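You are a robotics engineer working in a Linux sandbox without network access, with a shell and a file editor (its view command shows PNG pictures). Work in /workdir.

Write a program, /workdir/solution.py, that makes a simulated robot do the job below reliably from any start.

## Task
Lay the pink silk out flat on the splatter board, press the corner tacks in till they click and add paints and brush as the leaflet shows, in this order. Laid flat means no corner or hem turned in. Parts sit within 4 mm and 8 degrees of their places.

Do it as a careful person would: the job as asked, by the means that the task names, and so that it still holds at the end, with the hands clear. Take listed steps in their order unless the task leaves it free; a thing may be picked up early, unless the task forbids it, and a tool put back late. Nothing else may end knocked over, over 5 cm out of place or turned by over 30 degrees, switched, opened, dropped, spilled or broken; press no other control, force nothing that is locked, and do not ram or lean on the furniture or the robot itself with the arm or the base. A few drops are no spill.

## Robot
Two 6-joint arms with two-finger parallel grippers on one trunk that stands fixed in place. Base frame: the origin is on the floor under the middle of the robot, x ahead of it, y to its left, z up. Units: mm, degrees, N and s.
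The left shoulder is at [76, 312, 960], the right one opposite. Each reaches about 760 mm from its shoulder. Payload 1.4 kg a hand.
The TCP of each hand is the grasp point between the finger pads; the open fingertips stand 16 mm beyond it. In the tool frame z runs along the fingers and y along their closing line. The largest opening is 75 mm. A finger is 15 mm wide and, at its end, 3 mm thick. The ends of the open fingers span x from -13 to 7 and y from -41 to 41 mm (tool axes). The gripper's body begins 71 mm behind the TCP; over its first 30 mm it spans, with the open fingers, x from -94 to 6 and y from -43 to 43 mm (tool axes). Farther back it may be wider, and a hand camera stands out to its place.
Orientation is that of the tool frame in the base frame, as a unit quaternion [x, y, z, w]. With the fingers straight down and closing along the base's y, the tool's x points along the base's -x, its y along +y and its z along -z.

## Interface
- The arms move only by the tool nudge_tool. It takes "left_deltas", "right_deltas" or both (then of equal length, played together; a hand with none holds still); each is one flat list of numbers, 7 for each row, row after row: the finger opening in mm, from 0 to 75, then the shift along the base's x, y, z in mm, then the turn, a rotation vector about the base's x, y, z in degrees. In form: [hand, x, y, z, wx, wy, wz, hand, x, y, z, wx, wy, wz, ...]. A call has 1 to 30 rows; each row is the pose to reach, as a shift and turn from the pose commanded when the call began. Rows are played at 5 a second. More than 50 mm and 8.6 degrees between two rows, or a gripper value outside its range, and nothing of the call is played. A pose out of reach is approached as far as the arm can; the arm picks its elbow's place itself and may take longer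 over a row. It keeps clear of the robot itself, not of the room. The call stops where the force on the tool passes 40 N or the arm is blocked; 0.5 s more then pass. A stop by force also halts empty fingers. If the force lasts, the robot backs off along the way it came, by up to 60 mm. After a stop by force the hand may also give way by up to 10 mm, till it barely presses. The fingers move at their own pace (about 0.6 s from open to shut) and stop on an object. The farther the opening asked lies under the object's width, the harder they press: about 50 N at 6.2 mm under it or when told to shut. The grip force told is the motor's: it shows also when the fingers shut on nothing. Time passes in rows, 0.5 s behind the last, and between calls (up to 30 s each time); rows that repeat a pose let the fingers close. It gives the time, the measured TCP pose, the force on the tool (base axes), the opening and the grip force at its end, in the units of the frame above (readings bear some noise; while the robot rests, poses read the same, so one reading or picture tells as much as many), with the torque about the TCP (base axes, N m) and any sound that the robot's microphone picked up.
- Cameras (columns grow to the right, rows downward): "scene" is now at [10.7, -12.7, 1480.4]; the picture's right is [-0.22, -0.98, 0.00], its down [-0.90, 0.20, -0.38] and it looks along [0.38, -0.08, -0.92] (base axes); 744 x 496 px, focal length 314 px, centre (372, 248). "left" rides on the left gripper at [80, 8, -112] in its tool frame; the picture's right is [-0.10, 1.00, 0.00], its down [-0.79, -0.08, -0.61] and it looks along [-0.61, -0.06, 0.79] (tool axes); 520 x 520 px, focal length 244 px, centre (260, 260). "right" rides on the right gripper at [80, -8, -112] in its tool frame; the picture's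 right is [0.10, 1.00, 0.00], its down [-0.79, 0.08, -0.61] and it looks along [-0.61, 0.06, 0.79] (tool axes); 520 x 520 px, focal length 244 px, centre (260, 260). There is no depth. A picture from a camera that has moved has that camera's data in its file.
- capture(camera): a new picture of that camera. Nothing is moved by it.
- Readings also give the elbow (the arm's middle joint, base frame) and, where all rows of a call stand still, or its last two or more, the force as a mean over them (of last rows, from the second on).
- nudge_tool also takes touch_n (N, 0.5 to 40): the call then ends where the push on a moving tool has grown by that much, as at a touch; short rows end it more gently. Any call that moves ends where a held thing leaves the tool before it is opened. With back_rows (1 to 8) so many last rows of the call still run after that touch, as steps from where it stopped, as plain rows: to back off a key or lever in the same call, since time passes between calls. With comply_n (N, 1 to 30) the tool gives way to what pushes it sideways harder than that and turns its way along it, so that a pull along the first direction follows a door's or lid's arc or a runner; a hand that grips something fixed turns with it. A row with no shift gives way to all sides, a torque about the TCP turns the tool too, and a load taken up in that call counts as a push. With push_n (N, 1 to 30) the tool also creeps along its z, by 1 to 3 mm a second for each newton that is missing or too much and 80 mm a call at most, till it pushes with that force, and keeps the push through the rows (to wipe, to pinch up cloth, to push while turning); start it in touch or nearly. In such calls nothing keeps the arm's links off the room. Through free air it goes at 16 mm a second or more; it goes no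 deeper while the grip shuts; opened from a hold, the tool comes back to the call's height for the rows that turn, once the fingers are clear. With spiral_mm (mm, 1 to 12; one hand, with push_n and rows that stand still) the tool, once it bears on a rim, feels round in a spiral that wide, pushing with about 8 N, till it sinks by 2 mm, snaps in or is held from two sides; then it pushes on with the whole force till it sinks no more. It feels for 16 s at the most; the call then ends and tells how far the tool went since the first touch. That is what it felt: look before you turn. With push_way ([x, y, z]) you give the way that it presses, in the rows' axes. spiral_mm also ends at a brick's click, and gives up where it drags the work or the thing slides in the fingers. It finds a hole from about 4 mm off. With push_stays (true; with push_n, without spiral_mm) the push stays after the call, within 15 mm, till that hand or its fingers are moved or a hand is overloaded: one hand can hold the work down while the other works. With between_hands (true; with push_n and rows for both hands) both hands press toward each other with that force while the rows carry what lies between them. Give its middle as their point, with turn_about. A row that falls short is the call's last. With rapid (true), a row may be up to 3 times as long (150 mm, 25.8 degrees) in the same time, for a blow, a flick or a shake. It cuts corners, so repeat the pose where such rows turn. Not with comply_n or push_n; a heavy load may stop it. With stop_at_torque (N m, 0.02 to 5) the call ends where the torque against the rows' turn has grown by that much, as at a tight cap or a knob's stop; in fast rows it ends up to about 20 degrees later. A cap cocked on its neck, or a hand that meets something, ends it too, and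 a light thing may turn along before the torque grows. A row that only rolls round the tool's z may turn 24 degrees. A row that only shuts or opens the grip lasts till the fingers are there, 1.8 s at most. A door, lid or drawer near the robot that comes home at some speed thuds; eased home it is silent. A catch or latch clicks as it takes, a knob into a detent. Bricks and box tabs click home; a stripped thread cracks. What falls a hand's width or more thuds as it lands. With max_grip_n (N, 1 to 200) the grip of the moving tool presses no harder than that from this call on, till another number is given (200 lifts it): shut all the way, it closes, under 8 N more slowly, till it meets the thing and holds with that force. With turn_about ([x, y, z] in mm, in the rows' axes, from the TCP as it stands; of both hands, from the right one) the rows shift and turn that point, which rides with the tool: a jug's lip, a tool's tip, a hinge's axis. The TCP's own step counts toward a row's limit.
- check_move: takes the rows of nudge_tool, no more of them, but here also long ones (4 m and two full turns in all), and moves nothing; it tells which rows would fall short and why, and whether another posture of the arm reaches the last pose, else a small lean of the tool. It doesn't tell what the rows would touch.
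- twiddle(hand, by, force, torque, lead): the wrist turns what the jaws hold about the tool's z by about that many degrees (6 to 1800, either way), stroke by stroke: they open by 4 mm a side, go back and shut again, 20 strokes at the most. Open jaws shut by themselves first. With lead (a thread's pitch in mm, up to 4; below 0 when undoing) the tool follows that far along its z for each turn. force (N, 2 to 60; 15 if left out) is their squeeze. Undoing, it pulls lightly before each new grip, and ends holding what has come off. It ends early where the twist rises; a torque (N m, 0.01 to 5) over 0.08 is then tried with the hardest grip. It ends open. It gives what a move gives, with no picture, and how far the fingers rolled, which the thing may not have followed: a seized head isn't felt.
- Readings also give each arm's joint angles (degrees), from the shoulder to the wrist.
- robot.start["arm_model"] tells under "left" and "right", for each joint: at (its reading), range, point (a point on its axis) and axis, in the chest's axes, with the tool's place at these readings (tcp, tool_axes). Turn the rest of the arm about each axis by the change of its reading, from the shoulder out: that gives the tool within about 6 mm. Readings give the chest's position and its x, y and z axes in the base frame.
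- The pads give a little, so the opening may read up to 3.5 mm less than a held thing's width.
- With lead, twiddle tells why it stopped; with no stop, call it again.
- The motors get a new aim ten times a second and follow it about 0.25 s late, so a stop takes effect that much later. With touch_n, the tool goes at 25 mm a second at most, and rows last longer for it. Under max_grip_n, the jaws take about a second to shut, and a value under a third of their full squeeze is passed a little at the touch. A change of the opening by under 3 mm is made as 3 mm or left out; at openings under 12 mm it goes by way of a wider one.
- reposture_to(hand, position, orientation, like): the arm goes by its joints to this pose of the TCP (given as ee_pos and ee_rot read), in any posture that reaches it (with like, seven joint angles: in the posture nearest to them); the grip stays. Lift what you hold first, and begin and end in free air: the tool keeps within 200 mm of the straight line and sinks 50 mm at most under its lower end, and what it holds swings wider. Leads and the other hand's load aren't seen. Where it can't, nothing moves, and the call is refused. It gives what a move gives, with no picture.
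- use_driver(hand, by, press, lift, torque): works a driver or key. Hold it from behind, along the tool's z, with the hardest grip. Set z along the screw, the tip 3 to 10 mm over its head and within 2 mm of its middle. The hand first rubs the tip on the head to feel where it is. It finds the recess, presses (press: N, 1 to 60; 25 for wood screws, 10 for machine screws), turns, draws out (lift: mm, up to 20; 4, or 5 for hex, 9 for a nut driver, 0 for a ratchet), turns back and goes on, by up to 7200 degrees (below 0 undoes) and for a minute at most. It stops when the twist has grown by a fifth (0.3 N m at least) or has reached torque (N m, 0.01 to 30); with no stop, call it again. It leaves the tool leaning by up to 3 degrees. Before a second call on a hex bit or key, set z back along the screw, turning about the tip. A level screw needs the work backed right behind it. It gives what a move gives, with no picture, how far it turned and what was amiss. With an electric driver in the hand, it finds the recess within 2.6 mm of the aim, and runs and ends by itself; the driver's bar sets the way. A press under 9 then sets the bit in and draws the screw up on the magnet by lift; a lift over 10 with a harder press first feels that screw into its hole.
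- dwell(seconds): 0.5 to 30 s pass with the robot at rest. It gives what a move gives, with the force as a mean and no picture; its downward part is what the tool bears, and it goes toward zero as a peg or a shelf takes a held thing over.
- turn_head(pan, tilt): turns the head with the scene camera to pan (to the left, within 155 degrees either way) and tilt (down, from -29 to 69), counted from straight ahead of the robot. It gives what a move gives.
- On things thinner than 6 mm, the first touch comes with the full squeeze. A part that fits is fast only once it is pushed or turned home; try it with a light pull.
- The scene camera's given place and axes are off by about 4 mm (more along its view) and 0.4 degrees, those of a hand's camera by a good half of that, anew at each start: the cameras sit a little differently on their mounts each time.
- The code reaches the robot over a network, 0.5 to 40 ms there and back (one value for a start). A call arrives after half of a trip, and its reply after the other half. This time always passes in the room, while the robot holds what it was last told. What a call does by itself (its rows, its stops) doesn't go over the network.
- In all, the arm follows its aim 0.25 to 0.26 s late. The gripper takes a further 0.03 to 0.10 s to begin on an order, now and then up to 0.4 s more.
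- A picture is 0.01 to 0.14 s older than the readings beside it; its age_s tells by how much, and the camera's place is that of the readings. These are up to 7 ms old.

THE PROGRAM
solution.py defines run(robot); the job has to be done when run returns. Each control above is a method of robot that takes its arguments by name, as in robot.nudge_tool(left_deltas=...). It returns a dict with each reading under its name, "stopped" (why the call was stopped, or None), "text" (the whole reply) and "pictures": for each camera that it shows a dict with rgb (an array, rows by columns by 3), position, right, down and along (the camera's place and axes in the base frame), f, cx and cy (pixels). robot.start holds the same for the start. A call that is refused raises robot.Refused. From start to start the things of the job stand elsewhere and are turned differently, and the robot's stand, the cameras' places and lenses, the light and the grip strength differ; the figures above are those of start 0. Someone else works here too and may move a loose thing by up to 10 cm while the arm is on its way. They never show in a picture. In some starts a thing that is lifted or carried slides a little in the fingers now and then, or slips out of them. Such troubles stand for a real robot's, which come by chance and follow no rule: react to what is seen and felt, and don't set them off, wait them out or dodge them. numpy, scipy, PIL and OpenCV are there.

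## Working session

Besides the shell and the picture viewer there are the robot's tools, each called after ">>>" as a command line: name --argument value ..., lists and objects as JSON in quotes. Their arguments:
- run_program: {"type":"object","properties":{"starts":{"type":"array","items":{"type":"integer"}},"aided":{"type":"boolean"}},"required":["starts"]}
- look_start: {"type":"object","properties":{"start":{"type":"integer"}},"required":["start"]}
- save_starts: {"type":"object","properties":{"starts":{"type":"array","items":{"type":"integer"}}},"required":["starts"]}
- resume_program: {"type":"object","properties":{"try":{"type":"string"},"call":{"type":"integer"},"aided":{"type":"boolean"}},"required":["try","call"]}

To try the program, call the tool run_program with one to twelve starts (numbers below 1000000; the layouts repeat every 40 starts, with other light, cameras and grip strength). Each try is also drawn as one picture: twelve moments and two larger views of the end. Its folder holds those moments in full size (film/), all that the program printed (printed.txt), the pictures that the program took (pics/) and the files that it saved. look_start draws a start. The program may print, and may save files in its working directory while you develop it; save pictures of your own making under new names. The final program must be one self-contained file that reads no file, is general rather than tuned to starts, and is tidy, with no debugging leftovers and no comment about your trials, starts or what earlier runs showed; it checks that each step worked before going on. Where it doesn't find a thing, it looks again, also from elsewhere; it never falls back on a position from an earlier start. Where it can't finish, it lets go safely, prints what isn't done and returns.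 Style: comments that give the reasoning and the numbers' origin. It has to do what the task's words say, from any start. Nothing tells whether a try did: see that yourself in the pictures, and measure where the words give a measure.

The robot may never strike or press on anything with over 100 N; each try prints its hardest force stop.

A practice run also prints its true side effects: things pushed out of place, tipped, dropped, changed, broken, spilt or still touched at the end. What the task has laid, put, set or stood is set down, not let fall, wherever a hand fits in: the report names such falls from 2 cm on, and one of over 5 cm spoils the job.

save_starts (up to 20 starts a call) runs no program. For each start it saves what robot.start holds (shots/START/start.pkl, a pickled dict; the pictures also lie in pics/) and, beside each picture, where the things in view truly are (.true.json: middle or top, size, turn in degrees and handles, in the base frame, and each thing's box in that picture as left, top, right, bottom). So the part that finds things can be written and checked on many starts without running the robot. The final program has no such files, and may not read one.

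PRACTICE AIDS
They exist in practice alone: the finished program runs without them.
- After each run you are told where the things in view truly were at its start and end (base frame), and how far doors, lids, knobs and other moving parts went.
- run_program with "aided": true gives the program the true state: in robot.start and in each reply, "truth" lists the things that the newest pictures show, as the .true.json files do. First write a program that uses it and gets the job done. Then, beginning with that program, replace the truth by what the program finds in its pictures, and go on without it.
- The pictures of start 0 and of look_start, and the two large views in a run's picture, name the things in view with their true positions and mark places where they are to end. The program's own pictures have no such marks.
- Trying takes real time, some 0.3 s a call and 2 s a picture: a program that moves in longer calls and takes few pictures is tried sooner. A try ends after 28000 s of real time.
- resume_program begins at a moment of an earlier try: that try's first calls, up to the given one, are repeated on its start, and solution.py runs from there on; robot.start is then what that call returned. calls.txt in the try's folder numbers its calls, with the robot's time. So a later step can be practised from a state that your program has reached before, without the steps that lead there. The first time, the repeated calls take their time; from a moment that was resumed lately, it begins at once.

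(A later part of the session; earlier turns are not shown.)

```bash
cd /workdir; cat dev/src/50_room.py dev/src/55_robot.py dev/src/60_silk.py dev/src/80_job.py
```

```text
# ---------------------------------------------------------------- the room

# Joint angles at which an arm waits: drawn in, high, and swung out of the head camera's way.
PARKED = {"left": vec(55, 0, 100, 75, 0, 0), "right": vec(-55, 0, 100, 75, 0, 0)}
# From this far up a hand comes down on a part; it clears the 40 mm pots, and the camera sees the whole part.
HOVER = 50.0
# The spot of the fingers' ends (tool frame) that touches first.
TIP = vec(4, 0, FINGERTIP)
# The fingers open this much wider than what they take.
GAPE = 19.0
# The leaflet stands 265 mm high on the table.
LEAFLET_TOP = 250.0
# The middle of what the hand leaves free in its camera's picture, in tool axes.
CLEAR_SIGHT = unit(vec(-0.25, 0, 1))
# What setting a part down and taking it again costs, on the scale of Room.costs, where an easy pose has 2.
REGRIP = 6.0
# The joint limits and the balls that stand for the hand have this margin (degrees, mm), to be used as a last resort.
MARGIN = 3.0
# How far each part sinks into its seat before it bears on it. A tack then goes 1 mm more as it clicks.
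SEAT_DEPTH = {TACK: 10.5, POT: 10.5, BRUSH: 29.5}


def joint_line(a, b):
    """Rows from a to b in joint space, eased at both ends and short enough for nudge_tool with friction added."""
    p, R = forward(np.linspace(a, b, 21))
    count = int(20 * max(norm(np.diff(p, axis=0)).max() / 38, norm(rotvec(R[1:] @ inverse(R[:-1]))).max() / 6.3)) + 1
    return a + np.outer(np.r_[np.arange(0.5, count), count] / count, b - a)


def grasps(part):
    """Ways to hold the part, as its poses in the tool frame, each with a cost.

    Leaning forward is cheaper than back, as the part then shows in front of the camera.
    """
    for height, depth, _, leans, cost in part.shape.holds:
        for lean in leans:
            axis = -vec(sin(lean), 0, cos(lean))
            yield part.at(depth * UP - height * axis, axis), cost + abs(lean - 10) / 40 + (lean < 0)


def holding(held, place, spins):
    """Hand poses, spun about the part's axis, that put the held part in this place."""
    R = frame_about(place.axis) @ rot("z", spins) @ frame_about(held.axis).T
    return place.foot - R @ held.foot, R


def nearest_hold(held, place, R):
    """Of those poses, the one that is turned least from R."""
    axis = R @ held.axis
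    R = turn(unit(np.cross(axis, place.axis)) * angle_between(axis, place.axis)) @ R
    return place.foot - R @ held.foot, R


class Room:
    """What stands where, and how the arms get about among it."""

    def __init__(self, arms):
        self.arms = arms
        middle, axes = sum(arm.base for arm in arms) / 2, arms[0].axes
        # The plate that both arms stand on, as the head's and the hands' cameras show it.
        self.plate = Solid(middle + axes @ (-60, 0, -130), (160, 428, 40), axes)
        self.fixtures = [Solid((0, 0, TABLE - 500), (2000, 2000, 500)),
                         Solid((0, (STRIP_END - BOARD_HALF) / 2, -50), (BOARD_HALF, (STRIP_END + BOARD_HALF) / 2, 50))]
        self.holder = Solid(HOLDER - HOLDER_HALF * UP, [HOLDER_HALF] * 3)
        self.block, self.rest, self.loose, self.placed = [], [], [], []
        self.bare = self.to_leaflet = None
        self.tried = []

    def chart(self, views):
        """Find the bare table, the leaflet and the tack block."""
        likeness, seen = WORK_AREA.layers(views, "table")
        on_table = WORK_AREA.points[..., 2] == TABLE
        bare = (blur((likeness * seen).max(0), 1) > 0.5) & on_table
        self.bare = WORK_AREA.depth(bare)
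        # Behind the board, whatever hides a patch of table wider than two pots counts as the leaflet.
        hidden = grow(shrink(~bare & (WORK_AREA.points[..., 0] > BOARD_HALF + 15), 13), 14)
        leaflet = np.any(blobs(hidden, 1500) + [~on_table & bare], 0)
        self.to_leaflet = cv2.distanceTransform(np.uint8(~leaflet), cv2.DIST_L2, 5).clip(0, 200) * WORK_AREA.step
        wood = shrink((WORK_AREA.votes(views, "wood", 18) > 0.4) & on_table, 2)
        for patch in blobs(wood, 400)[:1]:
            corners = WORK_AREA.place(cv2.boxPoints(cv2.minAreaRect(np.float32(pixels_of(grow(patch, 2))))))
            sides = np.diff(corners[:3, :2], axis=0)
            self.block = [Solid((*corners.mean(0)[:2], TABLE), (*norm(sides) / 2, 18), rot("z", bearing(sides[0])))]

    def note_rest(self, brush):
        """A brush that lies well off the table is on its rest, whose notches hold it 33 and 117 mm from its end."""
        if not self.rest and brush.centre[2] > ground(brush.centre) + 10:
            axes = rot("z", bearing(brush.axis))
            self.rest = [Solid((*(brush.foot + along * brush.axis)[:2], TABLE), half, axes)
                         for along, half in ((33, (6, 15, 15)), (117, (6, 15, 15)), (75, (50, 16, 4)))]

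    def is_wedged(self, part):
        """Whether a tack sticks in the block's wood. In its holes, 28 mm off the middle each way, it stands loose."""
        return any(abs(abs((part.foot - block.centre) @ block.axes)[:2] - 28).max() > 6
                   for block in self.block if part.axis[2] > 0.95 and block.distance(vec(*part.foot[:2], TABLE)) < -8)

    def nearer(self, part):
        return min(self.arms, key=lambda arm: norm(arm.base - part.centre))

    def other(self, arm):
        return self.arms[arm is self.arms[0]]

    def mask(self, view, own=None):
        """Tell the view what the robot itself hides, and what else may stand before a part."""
        uv = np.dstack(np.indices(view.free.shape)[::-1])
        top = self.plate.corners()[:, 2].max()
        hidden = (self.plate.distance(view.on_level(uv, top)) < 6) & (view.p[2] > top)
        rays = np.float32(view.rays(uv))
        for arm in self.arms:
            if arm is not own:
                (centres,), radii = arm.balls(arm.q[None], arm.width)
                for offset, radius in zip(np.float32(centres - view.p), radii + 2):
                    hidden |= rays @ offset > np.sqrt(max(offset @ offset - radius ** 2, 0))
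        view.free[hidden] = 0
        view.solids = self.fixtures + [self.holder] + self.block

    def clearance(self, arm, q, opening, ignore=None, held=None, alone=False):
        """At n joint readings: mm left to the table and board, and mm left to everything else.

        With `alone`, the other arm is left out, as it will make way.
        """
        centres, radii = arm.balls(q, opening)
        if held:
            p, R = arm.pose(q)
            along = held.foot + np.outer(np.linspace(0.1, 0.9, 7) * held.shape.length, held.axis)
            centres = np.concatenate([centres, p[:, None] + along @ inverse(R)], 1)
            radii = np.r_[radii, [held.shape.radius] * len(along)]
        below = np.min([(solid.distance(centres) - radii).min(1) for solid in self.fixtures], 0)
        pixels = np.clip(WORK_AREA.pixel(centres), 0, vec(*self.to_leaflet.shape[::-1]) - 1)
        gaps = [np.maximum(sample(self.to_leaflet, pixels), centres[..., 2] - LEAFLET_TOP)]
        middle = centres.mean((0, 1))
        extent = norm(centres - middle).max() + 100
        parts = [part.solid() for part in self.loose + self.placed if part is not ignore]
        gaps += [solid.distance(centres) for solid in [self.plate, self.holder] + self.block + self.rest + parts
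                 if solid.distance(middle) < extent]
        other = self.other(arm)
        (others,), sizes = other.balls(other.q[None], other.width)
        # Every fourth ball of its fingers is enough with 15 mm added.
        gaps += [norm(centres - centre) - size - 15 for k, (centre, size) in enumerate(zip(others, sizes))
                 if not alone and (size > 20 or k % 4 == 0) and norm(centre - middle) < extent]
        return below, np.minimum((np.min(gaps, 0) - radii).min(1), arm.guard_gap(q, opening))

    def route(self, arm, goal, ignore=None):
        """Joint rows to the goal: straight if that is clear, else by the shortest detour that is."""
        def vias(q):
            p, R = arm.pose(q)
            drawn_in = np.r_[q[0], PARKED[arm.name][1:5], q[5]]
            shifted = arm.joints(p + np.array([(0, 0, 50), (0, 0, 120), (70, 0, 40), (-70, 0, 40)]), R[None])
            return [q, *shifted[joint_room(shifted) > 0], *(q + share * (drawn_in - q) for share in (0.25, 0.5, 1))]

        def gap(path):
            return np.min(self.clearance(arm, path, max(arm.width, arm.opening), ignore, arm.held))

        # Moving fast, the hand strays by up to 10 mm; where an end of the way is tighter, that has to do.
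        enough, best = min(18.0, gap(np.array([arm.q, goal])) - 2), (-np.inf, None)
        ways = [np.array([arm.q, a, b, goal]) for a in vias(arm.q) for b in vias(goal)]
        for way in sorted(ways, key=lambda way: norm(np.diff(way, axis=0)).sum()):
            path = np.vstack([joint_line(a, b) for a, b in zip(way, way[1:]) if norm(a - b) > 0] + [goal])
            best = max(best, (gap(path), path), key=lambda entry: entry[0])
            if best[0] >= enough:
                break
        if best[0] < min(enough, 5):
            raise Trouble(f"no clear way for the {arm.name} arm")
        return best[1]

    def costs(self, arm, p, R, opening, ignore=None, alone=True):
        """How awkward each hand pose is, with the way down to it; infinite if it can't be had."""
        q = arm.joints(p + away(R) * vec(0, HOVER / 2, HOVER)[:, None, None], R)
        room = joint_room(q).min(0)
        cost, fits = np.full(len(p), np.inf), room > -MARGIN
        if fits.any():
            q = q[:, fits]
            gaps = np.reshape(self.clearance(arm, q.reshape(-1, 6), opening, ignore, alone=alone), (2, 3, -1)).min(1)
            left = np.vstack([room[fits], gaps]).T
            tight = ((12, 6, 30) / (np.maximum(left, 0) + (2, 2, 1))).sum(1) + 40 * np.maximum(1 - left.min(1), 0)
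            twist = (q[0, :, 4] / 60) ** 2 + (q[0, :, 5] / 110) ** 2
            cost[fits] = np.where(left.min(1) > -MARGIN, tight + twist, np.inf)
        return cost

    def handiest(self, arm, spots, R=None, opening=0, alone=True):
        """Cost and axes of the least awkward way, of these or of all, to have the fingertips at the spots."""
        if R is None:
            R = tool(*grid(np.arange(-90, 91, 30) + bearing(spots[0] - arm.base), np.arange(5, 60, 9)).T)
        cost = sum(self.costs(arm, spot + 8 * UP - R @ TIP, R, opening, alone=alone) for spot in spots)
        # The more the fingers lean, the more they skid as they press.
        cost = cost + (angle_between(R[:, :, 2], -UP) / 20) ** 2
        return cost.min(), R[cost.argmin()]

    def best_pose(self, arm, held, place, ignore=None, ask=False):
        """The least awkward hand pose that has the held part in this place: cost, position, axes.

        With `ask` the hand is about to go there.
        """
        p, R = holding(held, place, np.arange(0, 360, 5 if ask else 10))
        cost = self.costs(arm, p, R, held.girth + GAPE, ignore)
        # The robot's guard is known only to within 5 mm, so it has the last word.
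        while ask and cost.min() < np.inf and not arm.allowed(p[cost.argmin()], R[cost.argmin()]):
            cost[cost.argmin()] = np.inf
        return cost.min(), p[cost.argmin()], R[cost.argmin()]

    def stopovers(self, part, arm):
        """Places where this arm could set the part down on its way, to change hands or grip."""
        spots = WORK_AREA.points[::4, ::4].reshape(-1, 3)
        # With its fingers straight down, a hand reaches the table from about 200 to 490 mm off its arm's base.
        spots = spots[abs(norm((spots - arm.base)[:, :2]) - 345) < 145]

        def roomiest(axis, count):
            place = part.resting(0 * UP, axis, TABLE)
            along = np.linspace(-0.5, 0.5, 9)
            points = spots[:, None] + np.outer(along * part.shape.length, axis)
            free = np.min([sample(self.bare, WORK_AREA.pixel(points))] +
                          [other.solid().distance(points + 20 * UP) for other in self.loose], 0) - part.shape.radius
            # Its middle needs room for the fingers, its ends only for themselves.
            free = np.where(free.min(1) > 5, (free + 60 * abs(along)).min(1), 0)
            for _ in range(count):
                if free.max() > 12:
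                    spot = spots[free.argmax()]
                    free[norm(spots - spot) < 70] = 0
                    yield place.at(place.foot + (*spot[:2], 0), axis)

        if part.shape is POT:
            return list(roomiest(UP, 8))
        if part.shape is BRUSH:
            return [place for way in range(0, 360, 30) for place in roomiest(heading(way), 2)]
        # A tack stands safely in an empty hole or leans on the table. One that has fallen over may
        # only get as far up as 55 degrees, from where it tips back onto its pin.
        holes = [part.at(hole - SEAT_DEPTH[TACK] * UP) for hole in HOLES.values()
                 if all(norm(hole - other.centre) > 45 for other in self.loose + self.placed)]
        tilt = TACK_TILTS[0] if part.axis[2] > 0.5 else 55
        return holes + [place for way in range(0, 360, 60)
                        for place in roomiest(sin(tilt) * heading(way) + cos(tilt) * UP, 3)]

    def plan(self, part, goal):
        """The least awkward way to get the part to the goal: its cost, and arm, grasp and end of its first leg."""
        def failures(arm, held):
            """What has been tried on this part in vain costs more each time, so that the next go is another."""
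            return sum(2 + 6 * (angle_between(held.axis, grasp.axis) < 17) for hand, grasp, centre in self.tried
                       if hand is arm and norm(centre - part.centre) < 25)

        arms, holds, handy = zip(*[(arm, held, (cost + failures(arm, held)) / 2)
                                   for arm in self.arms for held, cost in grasps(part)])

        def rate(place, so_far, lift=0.0):
            place = place.at(place.foot + lift * UP, place.axis)
            return np.array([cost + self.best_pose(arm, held, place, part)[0] if cost < np.inf else cost
                             for arm, held, cost in zip(arms, holds, so_far)])

        take, put = rate(part, handy), rate(goal, handy)
        if self.is_wedged(part):
            # The nearer hand is better kept free to hold the block down.
            take += [3 * REGRIP * (arm is self.nearer(part)) for arm in arms]
        options = [(take + put, goal)]
        for hand in self.arms if (take + put).min() > 3 * REGRIP else []:
            own = np.where([arm is hand for arm in arms], take, np.inf)
            for stop in self.stopovers(part, hand) if own.min() < np.inf else []:
                # Leaning fingers meet the table just before the thin brush does, which is near enough to let it go.
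                first = rate(stop, own, 2.5 * (part.shape is BRUSH))
                if first.min() < np.inf:
                    # Where the goal is still out of reach from there, a further stopover may lead on.
                    options.append((first + REGRIP + min(rate(stop, put).min(), 200), stop))
< truncated lines 261-273 >
... the robot's plate loses the near side of the table behind it.
        passing = self.plate.distance(aim - vec(110, 130, 150)[:, None, None] * sight).min(0)
        cost += 1.5 * np.maximum(70 - passing, 0)
        q = q[np.argsort(cost)]
        q = q[joint_room(q) > 2][:600]
        # Looking needs no tight spots.
        return q[np.min(self.clearance(arm, q, WIDE_OPEN), 0) > 35] if len(q) else q


# --------------------------------------------------------------- the robot

# Views of the board with the joints well spread, to fit an arm's errors: aim, distance, yaw, lean, roll.
CALIBRATION = (((-20, 60), 290, 0, 5, 0), ((0, 120), 260, 25, 20, -40), ((-40, 0), 240, -30, 15, 50),
               ((20, 60), 250, 0, 40, 0), ((-60, 100), 240, -60, 25, 20), ((-60, -40), 240, 60, 25, -20))


class Robot:
    """Both arms and the head, looking and moving about the room."""

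    def __init__(self, robot):
        self.link = Link(robot)
        self.left, self.right = self.arms = [Arm(self.link, name) for name in HANDS]
        self.head = self.head_gain = self.room = None

    def find_board(self):
        for arm in self.arms:
            arm.follow(joint_line(arm.q, PARKED[arm.name]))
        for pan, tilt in ((0, 58), (-20, 52), (20, 52)):
            self.link.call("turn_head", pan=pan, tilt=tilt)
            view = View(self.link.picture("scene"))
            p, R = view.p, view.R
            origin, axes = search_board(view)
            view.p, view.R = axes.T @ (p - origin), axes.T @ R
            if track_board(view, np.diag([40, 40, 30, 0.3, 0.3, 4.0]) ** 2):
                break
        else:
            raise Trouble("the splatter board is not to be seen")
        self.head = (view.p, view.R)
        axes = rot("z", rotvec(view.R @ R.T)[2])
        for arm in self.arms:
            arm.base, arm.axes = view.p + axes @ (arm.base - p), axes
        self.room = Room(self.arms)
        self.room.chart([self.overview()])

    def calibrate(self, arm):
        for aim, distance, yaw, lean, roll in CALIBRATION:
            self.look_at(arm, vec(*aim, 0), distance, arm.side * yaw, lean, arm.side * roll)
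        if len(arm.sightings) < 3:
            raise Trouble(f"the {arm.name} hand's camera does not find the board")
        arm.calibrated = True

    def overview(self):
        view = View(self.link.picture("scene"), *self.head)
        self.room.mask(view)
        view.balance(self.head_gain)
        self.head_gain = view.gain
        return view

    def look(self, arm):
        parts = self.room.loose + self.room.placed + [a.held.moved(*a.pose()) for a in self.arms if a.held]
        view = arm.look([self.room.holder.corners()] + [part.solid().corners() for part in parts])
        self.room.mask(view, arm)
        return view

    def look_at(self, arm, aim, distance, *posture):
        """A list with the view, or an empty one if the hand can't get there."""
        arm.opening = WIDE_OPEN
        for q in self.room.viewpoints(arm, aim, distance, *posture)[:60:20]:
            with suppress(Trouble):
                self.travel(arm, q)
                return [self.look(arm)]
        return []

    def travel(self, arm, q, ignore=None):
        for _ in range(2):
            if arm.follow(self.room.route(arm, q, ignore)):
                return
        raise Trouble(f"the {arm.name} arm was stopped on its way")

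    def press_on(self, arm, spot, R, opening, force):
        """Set the fingertips down on this spot and bear on it with so many newtons."""
        p, arm.opening = spot - R @ TIP, opening
        self.travel(arm, arm.joints(p + HOVER * UP, R))
        self.look(arm)  # tells the arm where exactly it is
        arm.move(p + 8 * UP, R, step=15)
        arm.settle(p + 5 * UP, R, 1.5)
        arm.touching, arm.push = True, -force * UP
        arm.move(p + UP, R, step=1.5)

    def ease(self, arm):
        """Take the push off without moving the part."""
        p, R = arm.pose()
        # The readings sink by 0.15 mm for each newton while the hand stays where it is.
        rows, arm.push = np.tile(arm.joints(p - 0.15 * arm.push, R), (2 + int(norm(arm.push) / 4), 1)), 0 * UP
        arm.follow(rows)

    def lift(self, arm):
        """Take the hand off what it touches."""
        self.ease(arm)
        arm.move(arm.pose()[0] + 15 * UP, step=6)
        arm.touching = False
        # Drawing back a little as it rises keeps a stretched arm within its reach.
        back = heading(bearing(arm.base - arm.pose()[0])) * (arm.q[2] < 50)
        arm.move(arm.pose()[0] + 35 * UP + 12 * back)

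    def withdraw(self):
        """After a mishap: open the empty hands that are down at the work and lift them off it."""
        for arm in self.arms:
            with suppress(Trouble):
                if arm.pose()[0][2] < 100 and not arm.held:
                    self.ease(arm)
                    arm.grip(min(arm.width + GAPE, WIDE_OPEN))
                    self.lift(arm)

    def park(self, arm):
        if abs(arm.q - PARKED[arm.name]).max() > 3:
            self.travel(arm, PARKED[arm.name])


# ---------------------------------------------------------- laying the silk

# Pictures brighter than this burn out both silk and board.
GLARE = 1.08
# Fingers that start less than 40 mm apart raise no fold. They pinch just inside a corner and close across
# one hem: a slanting pinch would draw the corner into a cone and roll a hem under.
PINCH, FROM_HEM, FROM_SIDE = 42.0, 29.0, 16.0
# Pressed on with so many newtons, the silk goes with the fingers and slips on the board.
DRAG = 6.0
# The pinched corner's way to the near left of the square: x, y, height and the hand's yaw. The silk swings
# in behind that corner; this bow leaves it about square to the board.
DRAWING = ((50, -110, 45, 45), (35, 20, 45, 60), (-52, 88, 35, 78), (-52, 86, 6, 78))
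# While it is smoothed, the silk stays off the wells and the leaflet and does not hang far over the board's edges.
SILK_BOUNDS = vec(-172, -190, 0), vec(168, 172, 0)


class Laying:
    """Getting the silk onto the board, flat and square."""

    def __init__(self, robot):
        self.robot, self.room = robot, robot.room
        self.nudged = None              # the corner that was just moved a little
        self.losses = np.zeros((4, 2))  # what such a move at each corner is known to miss
        self.doubtful = False           # whether the head's picture alone may mislead

    def inspect(self):
        """The silk as the head sees it or, if that is dazzled or in doubt, as the hands do too."""
        robot = self.robot
        for arm in robot.arms:
            robot.park(arm)
        views = [robot.overview()]
        if self.doubtful or views[0].gain.max() > GLARE:
            for arm in robot.arms:
                for aim, twist in (((0, 30, 0), 0), ((0, -60, 0), 40), ((-40, -150, 0), -30), ((-40, -330, 0), 0)):
                    views += robot.look_at(arm, vec(*aim), 340, twist, 10, twist)
                robot.park(arm)
        silk = Silk(views)
        log("silk", silk)
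        return silk

    def carry(self, arm, spot, yaw, step=20.0):
        """Take the pinched fold to this spot, leaning out no more than the reach demands."""
        outward = np.cross(heading(bearing(spot - arm.base)), UP)
        for lean in range(8, 70, 4):
            R = turn(lean * outward) @ tool(yaw)
            room = joint_room(arm.line(spot - R @ TIP, R))
            if room[-1] > 12 and room.min() > 3:
                break
        arm.move(spot - R @ TIP, R, step)
        # A single fold reads 1.5 mm or more.
        if arm.width < 0.7:
            raise Trouble("the silk is not in the fingers")
        return R

    def draw(self, silk):
        """Pinch a corner and draw the silk across the board by it. It mostly unfolds as it trails."""
        arm, choices = self.robot.right, []
        for corner in silk.corners() + [Corner(silk.centre, heading(-120), 20)]:
            spot = corner.place + FROM_SIDE * corner.hem + FROM_HEM * np.cross(UP, corner.hem)
            spot[2] = ground(spot)
            turns = grid(bearing(corner.hem) + vec(180, 0), (0, 15, 30))
            cost, R = self.room.handiest(arm, [spot], tool(*turns.T), PINCH)
            # The corner that is already at the near left need not be drawn over the rest.
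            choices.append((cost / 3 + corner.flaw + angle_between(spot - silk.centre, QUARTERS[1]) / 30, spot, R))
        cost, spot, R = min(choices, key=lambda choice: choice[0])
        if cost == np.inf:
            raise Trouble("the silk is out of reach")
        self.robot.press_on(arm, spot, R, PINCH, DRAG)
        arm.grip(0)
        log("pinch", spot, bearing(-R[:, 0]), arm.width)
        arm.push = 0 * UP
        arm.move(spot - R @ TIP + 6 * UP, R, step=3)
        arm.touching = False
        if spot[1] < -120:
            way = [(*spot[:2], 45, 55)]
        else:
            # From the board it is lifted till it hangs free and let down at the right, to get the same run.
            way = [(*spot[:2], 300, 45), (0, -260, 300, 45), (30, -220, 170, 45)]
        for *spot, yaw in way + list(DRAWING):
            R = self.carry(arm, vec(*spot), yaw, step=min(20, spot[2]))
        arm.touching, arm.push = True, -DRAG * UP
        arm.move(vec(*spot[:2], 1) - R @ TIP, R, step=3)
        # The hand leans, so it opens with only its near finger on the silk, which then draws the pinched fold out.
        arm.opening, finger = PINCH, TIP - (0, np.sign(R[2, 1]) * PINCH / 2, 0)
        arm.move(vec(-62, 90, 1) - R @ finger, R, step=3)
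        arm.move(vec(-95, 110, 1) - R @ finger, R, step=5)
        self.robot.lift(arm)

    def slide(self, spot, shift):
        """Put shut fingers on the silk at this spot and draw it along, without leaving the board."""
        spot, end = np.clip([spot, spot + shift], 12 - BOARD_HALF, BOARD_HALF - 12) * (1, 1, 0)
        self.nudged = None
        choices = [(*self.room.handiest(arm, [spot, end]), arm) for arm in self.robot.arms]
        cost, R, arm = min(choices, key=lambda choice: choice[0])
        if cost == np.inf:
            raise Trouble("no hand reaches that part of the silk")
        self.robot.press_on(arm, spot, R, 0, DRAG)
        # The first millimetre or so is lost in the gears' play and the cloth's stretch.
        goal = aim = vec(*(arm.pose()[0] + end - spot + 1.3 * unit(shift))[:2], 1 - (R @ TIP)[2])
        # Friction holds the soft arm back; what is still missing is added to the aim.
        for _ in range(5):
            arm.move(aim, R, step=5)
            missing = (goal - arm.pose()[0]) * (1, 1, 0)
            if missing @ unit(shift) < 0.7:
                break
            aim = aim + 0.8 * missing
        log("slid", arm.name, spot[:2], shift[:2])
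        self.robot.lift(arm)

    def smooth(self, silk):
        """Draw the silk along its shorter diagonal: folds straighten, and a flap under the trailing end unrolls."""
        ends = silk.lacks > silk.lacks.max() - 1e-6
        a, b = silk.tips[~ends]
        middle, reach = (a + b) / 2, min(14 + silk.lacks.max() / 2, 45)
        low, high = (bound - extreme(silk.outline, 0) for bound, extreme in zip(SILK_BOUNDS, (np.min, np.max)))
        shifts = np.clip(QUARTERS[ends] * reach - middle, low, high)
        k = (shifts * QUARTERS[ends]).sum(1).argmax()
        # Drawn from the line between its two good tips, it does not swing round. 30 mm in, the fingers
        # also have any flap at this end under them, and don't roll that further.
        way = unit(np.cross(a - b, UP))
        way *= np.sign(way @ QUARTERS[ends][k])
        self.slide(silk.outline[angle_between(silk.outline - middle, way).argmin()] - 30 * way, shifts[k])

    def straighten(self, silk):
        """Draw the corner that falls shortest out to its place. Pushing might raise a fold."""
        short = silk.shortfalls
        # Landing and lifting, the soft arm drags the silk by a few mm, and at one corner always the same way.
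        if self.nudged is not None:
            self.losses[self.nudged] = np.clip(self.losses[self.nudged] + 0.7 * short[self.nudged], -5, 5)
        k = norm(np.maximum(short, 0)).argmax()
        shift = QUARTERS[k] * vec(*short[k] + self.losses[k], 0)
        self.slide(silk.tips[k] + 30 * unit(silk.centre - silk.tips[k]), shift)
        self.nudged = k if norm(short[k]) < 8 else None

    def lay(self):
        """Work on the silk until it is seen to fill the square."""
        least, idle = np.inf, 0
        for count in range(60):
            silk = self.inspect()
            # Within 1.5 mm is the aim; the longer that takes, the more of the 4 mm allowed will do.
            flat, placed = silk.lacks.max() < 8, abs(silk.shortfalls).max() < min(1.5 + count / 20, 2.7)
            if placed and silk.miss < 7:
                return
            # A bulge between well placed corners may be the lamp's glare on the board. 20 moves mostly do the job.
            if (placed or count > 20) and not self.doubtful:
                self.doubtful = True
                continue
            try:
                # Once a tack is in, the silk can only be slid about under it.
                if (idle > 4 or abs(silk.centre[:2]).max() > 90) and not self.room.placed:
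                    least, idle = np.inf, 0
                    self.draw(silk)
                elif flat and not placed:
                    self.straighten(silk)
                else:
                    idle = 0 if silk.lacks.max() < least - 3 else idle + 1
                    least = min(least, silk.lacks.max())
                    self.smooth(silk)
            except Trouble as trouble:
                log("trouble", trouble)
                self.robot.withdraw()
        raise Trouble("the silk does not lie flat in the square")

    def keep(self):
        """Lay the silk anew if the head and the hands agree that it has been moved by nearly the 4 mm allowed."""
        for _ in range(2):
            silk = self.inspect()
            if abs(silk.shortfalls).max() < 3.7 and silk.miss < 10:
                return
            self.doubtful = True
        self.lay()


# ------------------------------------------------------------------ the job

def run(robot):
    robot, assembly = Robot(robot), None
    try:
        robot.find_board()
        for arm in robot.arms:
            robot.calibrate(arm)
            robot.park(arm)
        laying = Laying(robot)
        laying.lay()
        assembly = Assembly(robot)
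        log("snap", assembly)
        assembly.assemble(laying)
        print("The splatter board is set up.")
    except Trouble as trouble:
        undone = [goal.name for goal in assembly.missing()] if assembly else ["silk", "tacks", "paints", "brush"]
        print(f"Stopped, as {trouble}. Not done: {', '.join(undone) or 'the last check'}.")
    for arm in robot.arms if robot.room else ():
        with suppress(Trouble):
            robot.park(arm)
```

```bash
cd /workdir; cat dev/src/40_arm.py; cat dev/stub_resume.py dev/stub_full.py dev/final.sh; dev/o 'runs/039*' 200 120 | grep -v '^$' | head -120
```

```text
# ---------------------------------------------------------------- the arms

# The hand cameras' nominal mounts (place and rotation vector in the tool frame).
CAMERA_MOUNT = {"left": (vec(80, 8, -112), vec(-28.46, -31.36, 91.77)),
                "right": (vec(80, -8, -112), vec(-30.58, -27.73, 81.12))}
FINGERTIP, WIDE_OPEN, LINK_RADIUS = 16.0, 75.0, 48.0

# The motors' readings are off by joint zeros, sag under weight, play in the
# gears and the seat of the arm and of the hand. These are fitted to pictures
# of the board; below are their usual values and how far they stray.
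ZERO, SAG, PLAY, SEAT, SEAT_TURN, HAND, HAND_TURN = (
    slice(0, 6), slice(6, 12), slice(12, 18), slice(18, 21), slice(21, 24), slice(24, 27), slice(27, 30))
ERROR_USUAL = np.r_[np.zeros(6), 0, 0.8, 0.7, 0.3, -0.3, 0, -0.14, -0.07, -0.08, -0.04, -0.05, -0.05,
                    np.zeros(3), 0, -0.8, 0, np.zeros(6)]
ERROR_SPREAD = np.r_[0.7, 1, 1.5, 3, 1, 2, 0.01, 0.5, 0.5, 0.3, 0.3, 0.01, [0.04] * 6,
                     17, 8, 10, 0.4, 0.5, 0.01, [0.7] * 3, [0.25] * 3]
# What that model leaves unexplained at any one pose: 0.5 mm and 0.1 degrees, with some to spare.
POSE_NOISE = np.diag([0.7] * 3 + [0.12] * 3) ** 2
# A joint comes to rest this far short of its command (degrees), by friction.
FRICTION = vec(0.22, 0.6, 0.55, 0.35, 0.3, 0.4)
# N m for each degree that a joint's command leads its reading, measured by pressing on the board.
STIFFNESS = vec(1.4, 1.4, 1.4, 0.22, 0.22, 0.22)
# The robot keeps its hands out of this box round its own plate (base frame, probed with check_move).
GUARDED = Solid((0, 0, 828), (180, 444, 42))


def hand_hulls(opening):
    """Corner points (tool frame) of the hand's convex parts: two fingers, slide and wrist."""
    hulls = []
    for side in (-1, 1):
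        y = opening / 2
        hulls.append(np.vstack([grid((-4, 7), (side * y, side * (y + 3.5)), [FINGERTIP]),
                                grid((-42, 7), (side * y, side * (y + 13)), [-30]),
                                grid((-88, 7), (side * y, side * (y + 26)), (-66, -82))]))
    return hulls + [grid((-94, 7), (-50, 50), (-68, -104)), grid((-80, -10), (-36, 36), (-100, -200))]


def hand_balls(opening):
    """The hand as balls, rows of centre (tool frame) and radius: fingers, slide, motor, camera strut, camera."""
    balls = []
    for z in (14.3, 9, 3, -5, -15, -28, -42, -58):
        back, thick = (np.interp(z, (-66, -30, FINGERTIP), sizes) for sizes in ((-88, -42, -9), (20, 12, 3.5)))
        for x in np.linspace(back + thick / 2, 7 - thick / 2, 3 if z > -20 else 4):
            balls += [(x, side * (opening + thick) / 2, z, 0.55 * thick) for side in (-1, 1)]
    return np.vstack([balls, grid((-78, -44, -10), (-30, 0, 30), [-87], [22]), (-44, 0, -125, 38),
                      (15, 0, -134, 14), (48, 0, -127, 14), (86, -8, -120, 19), (86, 8, -120, 19)])


def away(R):
    """The way in which open fingers leave a part without brushing it.

    That is as near to straight up as may be, but fingers that point at the robot back out from under its plate.
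    """
    wish, across = UP + np.maximum(-R[..., :1, 2], 0) * (1.2, 0, 0), R[..., :, 1]
    return unit(wish - across * (across * wish).sum(-1, keepdims=True))


def find_fingertip(view, near):
    """The pixel of a dark fingertip's very end, which points up in the picture; None on a dark ground."""
    u, v = np.round(near).astype(int)
    patch = cv2.resize(view.rgb[v - 16:v + 24, u - 22:u + 22].mean(2).astype(np.float32), None, fx=4, fy=4)
    dark, light = np.percentile(patch, (4, 60))
    pieces = blobs(patch < (dark + light) / 2, 400)
    if light - dark < 50 or len(pieces) != 1 or pieces[0][0].any():
        return None
    points = pixels_of(pieces[0])
    top = points[:, 1].min()
    end = points[points[:, 1] < top + 20, 0]
    return vec(u - 22.375 + end.mean() / 4, v - 16.5 + top / 4) if np.ptp(end) < 50 else None


class Link:
    """The robot, with its newest readings."""

    def __init__(self, robot):
        self.robot = robot
        self.reply = robot.start
        self.clicks = 0

    def call(self, name, **arguments):
        try:
            self.reply = getattr(self.robot, name)(**arguments)
        except self.robot.Refused as refusal:
            raise Trouble(f"{name} was refused: {refusal}") from refusal
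        self.clicks += any(sound in self.reply["text"].partition("heard")[2] for sound in ("snap", "click"))
        return self.reply

    def picture(self, camera):
        return self.robot.capture(camera=camera)["pictures"][camera]

    def play(self, paths):
        """Run paths {arm: joint rows} of equal length together. True if nothing cut them short."""
        commands = np.array([arm.commands(path) for arm, path in paths.items()])
        # nudge_tool takes rows of up to 50 mm and 8.6 degrees; longer ones are split.
        p, R = forward(commands)
        turned = norm(rotvec((R[:, 1:] @ inverse(R[:, :-1])).reshape(-1, 3, 3))).reshape(len(paths), -1)
        splits = np.maximum(norm(np.diff(p, axis=1)) / 48, turned / 8.2).max(0).astype(int) + 1
        rows = np.concatenate([np.linspace(commands[:, k], commands[:, k + 1], count + 1)[1:]
                               for k, count in enumerate(splits)])
        for batch in np.array_split(rows, (len(rows) + 29) // 30):
            orders = {arm.name + "_deltas": arm.deltas(batch[:, k]) for k, arm in enumerate(paths)}
            reply = self.call("nudge_tool", **orders)
            whole = not reply["stopped"] and "out of reach" not in reply["text"]
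            for arm, command in zip(paths, batch[-1]):
                arm.command, arm.pushed = command, arm.push
                arm.take_note(whole)
            if not whole:
                return False
        return True


class Arm:
    """One arm, steered by where its hand truly is in the board's frame."""

    def __init__(self, link, name):
        self.link, self.name, self.side = link, name, 1 if name == "left" else -1
        self.base, self.axes = ARM_BASE[name], np.eye(3)
        self.errors, self.covariance = ERROR_USUAL.copy(), np.diag(ERROR_SPREAD ** 2)
        self.sightings, self.calibrated = [], False
        self.mounts, self.mount_known = [], False
        self.mount, self.mount_axes = CAMERA_MOUNT[name][0], turn(CAMERA_MOUNT[name][1])
        self.opening = WIDE_OPEN
        self.q = self.read_joints()
        self.command = self.q.copy()
        self.way = np.zeros(6)      # which way each joint was last driven, -1 to 1
        self.slack = np.zeros(6)    # on which side of its play each joint rests
        self.droop = np.zeros(6)    # command minus reading that is not friction
        self.friction = FRICTION.copy()
        self.local = np.zeros(3)    # what the last picture added to the model, good near there
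        self.push = np.zeros(3)     # the force that the hand is to put on its work by the end of the next move
        self.pushed = np.zeros(3)
        self.touching = False
        self.held = None            # the part in the fingers, in the tool frame
        self.gain = None

    def read_joints(self):
        """The joint readings, whose rounding is made good by the finer reading of the TCP's place."""
        reply = self.link.reply
        swing, shoulder, _, elbow, pitch, yaw, roll = reply[self.name + "_joint angles"]
        q = vec(-self.side * swing, shoulder, elbow, pitch, self.side * (yaw - 90), self.side * roll)
        miss = reply[self.name + "_ee_pos"] - ARM_BASE[self.name] - forward(q)[0]
        return q + np.degrees(np.linalg.pinv(levers(q).T) @ miss / 1000)

    @property
    def width(self):
        return self.link.reply[self.name + "_gripper_width"]

    @property
    def force(self):
        return self.axes @ self.link.reply[self.name + "_ft_force"]

    def model(self, q, slack, e):
        p, R = forward(q + e[..., ZERO] + e[..., SAG] * gravity_load(q) + e[..., PLAY] * slack)
        seat = self.axes @ turn(e[..., SEAT_TURN])
        return (self.base + e[..., SEAT] + apply(seat, p + apply(R, e[..., HAND])),
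                seat @ R @ turn(e[..., HAND_TURN]))

    def pose(self, q=None):
        """True TCP pose, now or at other joint readings."""
        p, R = self.model(self.q if q is None else q, self.slack, self.errors)
        return p + self.local, R

    def balls(self, q, opening):
        """Centres (n, balls, 3) and radii of balls that cover hand and arm at n joint readings."""
        p, R = self.pose(q)
        hand, (a, b, c) = hand_balls(opening), link_angles(q)
        outward = heading(q[:, 0]) @ self.axes.T
        chain = [p - R @ WRIST_TO_TCP]
        for lean, length, count in ((c, WRIST_LINK, 1), (b, FOREARM, 4), (a, UPPER_ARM / 4, 1)):
            for _ in range(count):
                chain.append(chain[-1] - length / count * (sin(lean)[:, None] * outward + cos(lean)[:, None] * UP))
        return (np.concatenate([p[:, None] + hand[:, :3] @ inverse(R), np.stack(chain, 1)], 1),
                np.r_[hand[:, 3], [LINK_RADIUS] * len(chain)])

    def guard_gap(self, q, opening):
        """At n joint readings: mm left till the robot stops the hand. It trusts its motors and ignores the camera."""
        (p, R), hand = forward(q), hand_balls(opening)[:-4]
        return (GUARDED.distance(ARM_BASE[self.name] + p[:, None] + hand[:, :3] @ inverse(R)) - hand[:, 3]).min(1)

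    def joints(self, p, R):
        """Joint readings at which the TCP truly has these poses."""
        e = self.errors
        unseat = inverse(self.axes @ turn(e[SEAT_TURN]))
        R = unseat @ R @ inverse(turn(e[HAND_TURN]))
        q = backward(apply(unseat, p - self.local - self.base - e[SEAT]) - R @ e[HAND], R) - e[ZERO]
        q = q - e[SAG] * gravity_load(q - e[SAG] * gravity_load(q)) - e[PLAY] * self.slack
        # A joint that turns back has to cross its play first.
        return q - e[PLAY] * (np.clip(self.slack + (q - self.q) / 0.1, -1, 1) - self.slack)

    # ---- seeing

    def camera(self, q, slack, e):
        p, R = self.model(q, slack, e)
        return p + R @ self.mount, R @ self.mount_axes

    def camera_slopes(self, q, slack):
        """Camera poses at n readings, and their change with each error of the model (n, 6, errors)."""
        nudged = self.errors + np.vstack([0 * self.errors, np.eye(len(self.errors)) * 0.01])
        p, R = self.camera(q[:, None], slack[:, None], nudged)
        turned = rotvec((R[:, 1:] @ inverse(R[:, :1])).reshape(-1, 3, 3)).reshape(len(q), -1, 3)
        return p[:, 0], R[:, 0], inverse(np.concatenate([p[:, 1:] - p[:, :1], turned], -1)) * 100

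    def refit(self):
        """Fit the arm's errors to all sightings of the board so far."""
        q, slack, seen_p, seen_R, A, b = (np.array(column) for column in zip(*self.sightings))
        prior = np.diag(ERROR_SPREAD ** -2.0)
        for sweep in range(3):
            p, R, slopes = self.camera_slopes(q, slack)
            miss = b - apply(A, np.hstack([p - seen_p, rotvec(R @ inverse(seen_R))]))
            # After the first sweep, a sighting that disagrees with the rest loses its say.
            weight = 1 / np.sqrt(1 + (norm(miss) / 5) ** 2 * (sweep > 0))
            J = (A @ slopes * weight[:, None, None]).reshape(-1, len(prior))
            self.covariance = np.linalg.inv(J.T @ J + prior)
            pull = J.T @ (miss * weight[:, None]).ravel() - prior @ (self.errors - ERROR_USUAL)
            self.errors = self.errors + self.covariance @ pull

    def fit_mount(self, picture):
        """Find the camera's seat on the hand from where it sees the open fingertips."""
        view = View(picture, CAMERA_MOUNT[self.name][0], self.mount_axes)
        ends = grid([6.3], (-self.width / 2 - 1.8, self.width / 2 + 1.8), [FINGERTIP])
        found = [find_fingertip(view, uv) for uv in view.project(ends)]
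        if all(uv is not None for uv in found):
            across = [np.eye(3) - np.outer(d, d) for d in view.rays(np.array(found))]
            mount = np.linalg.solve(sum(across), sum(M @ end for M, end in zip(across, ends)))
            # Something dark behind a finger lengthens it, so two pictures have to agree on a likely place.
            if norm(mount - self.mount) < 16 and any(norm(mount - other) < 1 for other in self.mounts):
                self.mount, self.mount_known = mount, True
            self.mounts.append(mount)

    def look(self, covers):
        """A picture with its true pose. The board, where it shows, corrects the arm's model."""
        picture = self.link.picture(self.name)
        if self.width > 70 and not self.mount_known:
            self.fit_mount(picture)
        (p,), (R,), (slopes,) = self.camera_slopes(self.q[None], self.slack[None])
        view = View(picture, p, R)
        tcp, axes = self.model(self.q, self.slack, self.errors)
        for hull in hand_hulls(self.width):
            view.hide(tcp + hull @ axes.T, 2 if self.mount_known else 8)
        bare = view.free.copy()
        for hull in covers:
            view.hide(hull, 2)
        # A hand that bears on something is bent by it; such a picture says little about the free arm.
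        noise = POSE_NOISE * (9 if self.touching else 1)
        if self.calibrated:
            fit = track_board(view, slopes @ self.covariance @ slopes.T + noise)
        else:
            # The first pictures are each fitted for themselves, so that one bad fit can be outvoted.
            fit = seek_board(view, slopes * ERROR_SPREAD ** 2 @ slopes.T + noise)
        if fit is None:
            view.p, view.R = p + self.local, R
        else:
            A, b, _ = fit
            soften = np.linalg.inv(np.linalg.cholesky(np.eye(6) + A @ noise @ A.T))
            self.sightings.append((self.q, self.slack, view.p, view.R, soften @ A, soften @ b))
            self.refit()
            seen = view.p - view.R @ self.mount_axes.T @ self.mount
            self.local = seen - self.model(self.q, self.slack, self.errors)[0]
        view.balance(self.gain)
        view.free, self.gain = bare, view.gain
        return view

    # ---- moving

    def commands(self, path):
        """The present command and one for each row. Each joint is led by its friction and its share of the push.

        A command that simply lay deeper would also push sideways, as the arm is much stiffer along itself.
        """
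        last, rows = self.q, [self.command]
        for q, push in zip(path, np.linspace(self.pushed, self.push, len(path) + 1)[1:]):
            self.way, last = np.clip(self.way + (q - last) / 0.05, -1, 1), q
            rows.append(q + self.droop + self.friction * self.way + levers(q) @ push / STIFFNESS)
        return rows

    def deltas(self, commands):
        """Joint commands as the rows that nudge_tool and check_move take."""
        p, R = forward(np.vstack([self.command, commands]))
        turns = rotvec(R @ R[0].T)
        # The robot blends the rows' rotation vectors, so these must not flip over at 180 degrees.
        for k in range(1, len(turns)):
            turns[k] = min(turns[k], turns[k] - 360 * unit(turns[k]), key=lambda w: norm(w - turns[k - 1]))
        return np.c_[[self.opening] * len(commands), p[1:] - p[0], turns[1:]].ravel().tolist()

    def take_note(self, as_ordered):
        """After a move, learn from how far each joint trails its command."""
        q = self.read_joints()
        moved, self.q = q - self.q, q
        far = abs(moved) > 1
        self.slack = np.where(far, self.way, np.clip(self.slack + moved / 0.12, -1, 1))
        self.local = self.local * np.exp(-abs(moved).max() / 25)
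        if not as_ordered:
            # A call that is cut short leaves the command about where the arm is.
            self.command, self.push, self.pushed = q + self.droop, np.zeros(3), np.zeros(3)
        elif not self.touching:
            trail = self.command - q - self.droop
            driven = (abs(self.way) > 0.9) & (abs(moved) > 0.1)
            surprise = np.where(driven, trail - self.friction * self.way,
                                trail - np.clip(trail, -self.friction, self.friction))
            # Weight explains up to a degree. Beyond that the command itself was not where it was thought to be.
            usual = np.clip(surprise, -1, 1)
            self.command = self.command - (surprise - usual)
            self.droop = self.droop + 0.8 * usual
            self.friction = np.clip(self.friction + 0.1 * usual * self.way * driven, FRICTION / 2, FRICTION * 2)

    def line(self, p, R=None, step=30.0, rows=0):
        """Joint rows along a straight line to a pose: so many, or else `step` mm apart."""
        p0, R0 = self.pose()
        w = np.zeros(3) if R is None else rotvec(R @ R0.T)
        count = rows or int(max(norm(p - p0) / step, norm(w) / min(6.0, step / 2))) + 1
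        t = np.arange(1, count + 1)[:, None] / count
        return self.joints(p0 + t * (p - p0), turn(t * w) @ R0)

    def allowed(self, p, R):
        """Whether the robot's own guard lets the hand come down to this pose."""
        above, goal = self.joints(np.array([p + 50 * away(R), p]), R)
        rows = self.deltas(np.vstack([np.linspace(self.command, above, 9)[1:], goal]))
        text = self.link.robot.check_move(**{self.name + "_deltas": rows})["text"]
        return "9" not in text.split("(")[0]  # the rows that fall short are listed before the reason

    def follow(self, path):
        if joint_room(path).min() < min(0.0, joint_room(self.q)) - 3:
            raise Trouble(f"out of the {self.name} arm's reach")
        return self.link.play({self: path})

    def move(self, p, R=None, step=30.0):
        if not self.follow(self.line(p, R, step)):
            raise Trouble(f"the {self.name} arm was stopped")

    def settle(self, p, R, within=0.7):
        """Creep up on a pose until the readings say that it is reached."""
        for _ in range(4):
            if norm(self.pose()[0] - p) < within:
                break
            self.move(p, R)

    def grip(self, opening, most=200):
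        """Work the fingers, with at most so many newtons, while the arm keeps its command."""
        self.opening, row = opening, [float(opening)] + [0.0] * 6
        if self.link.call("nudge_tool", max_grip_n=most, **{self.name + "_deltas": row})["stopped"]:
            self.take_note(False)
        self.q = self.read_joints()


import sys,traceback; sys.path.insert(0,'/workdir/dev')
import rec,sol
def run(robot):
    robot=rec.start(robot)
    try:
        a=rec.restore('034_start61',176,robot);a.robot.link.reply=robot.start
        for _ in range(5):
          try:
            a.recover();a.survey()
            t=max([p for p in a.room.loose if p.shape is sol.TACK],key=lambda p:p.centre[2]);t.quality=99
            a.bring(sol.GOALS[3]);break
          except sol.Trouble as t:sol.log('TROUBLE',t)
    except Exception: sol.log(traceback.format_exc()[-700:])
import sys,traceback; sys.path.insert(0,'/workdir/dev')
import rec,sol
def run(robot):
    robot=rec.start(robot)
    try: sol.run(robot)
    except Exception: sol.log(traceback.format_exc()[-700:])
#!/bin/bash
cd /workdir/dev; ./build.sh; grep -v '^ *\(log\|show\)(' sol.py > ../solution.py; cd ..; python3 -c "import solution"; grep -n 'log(\|show(' solution.py; wc -l solution.py
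== 039*grep: /workdir/runs/runs/039*/out.txt: No such file or directory
```

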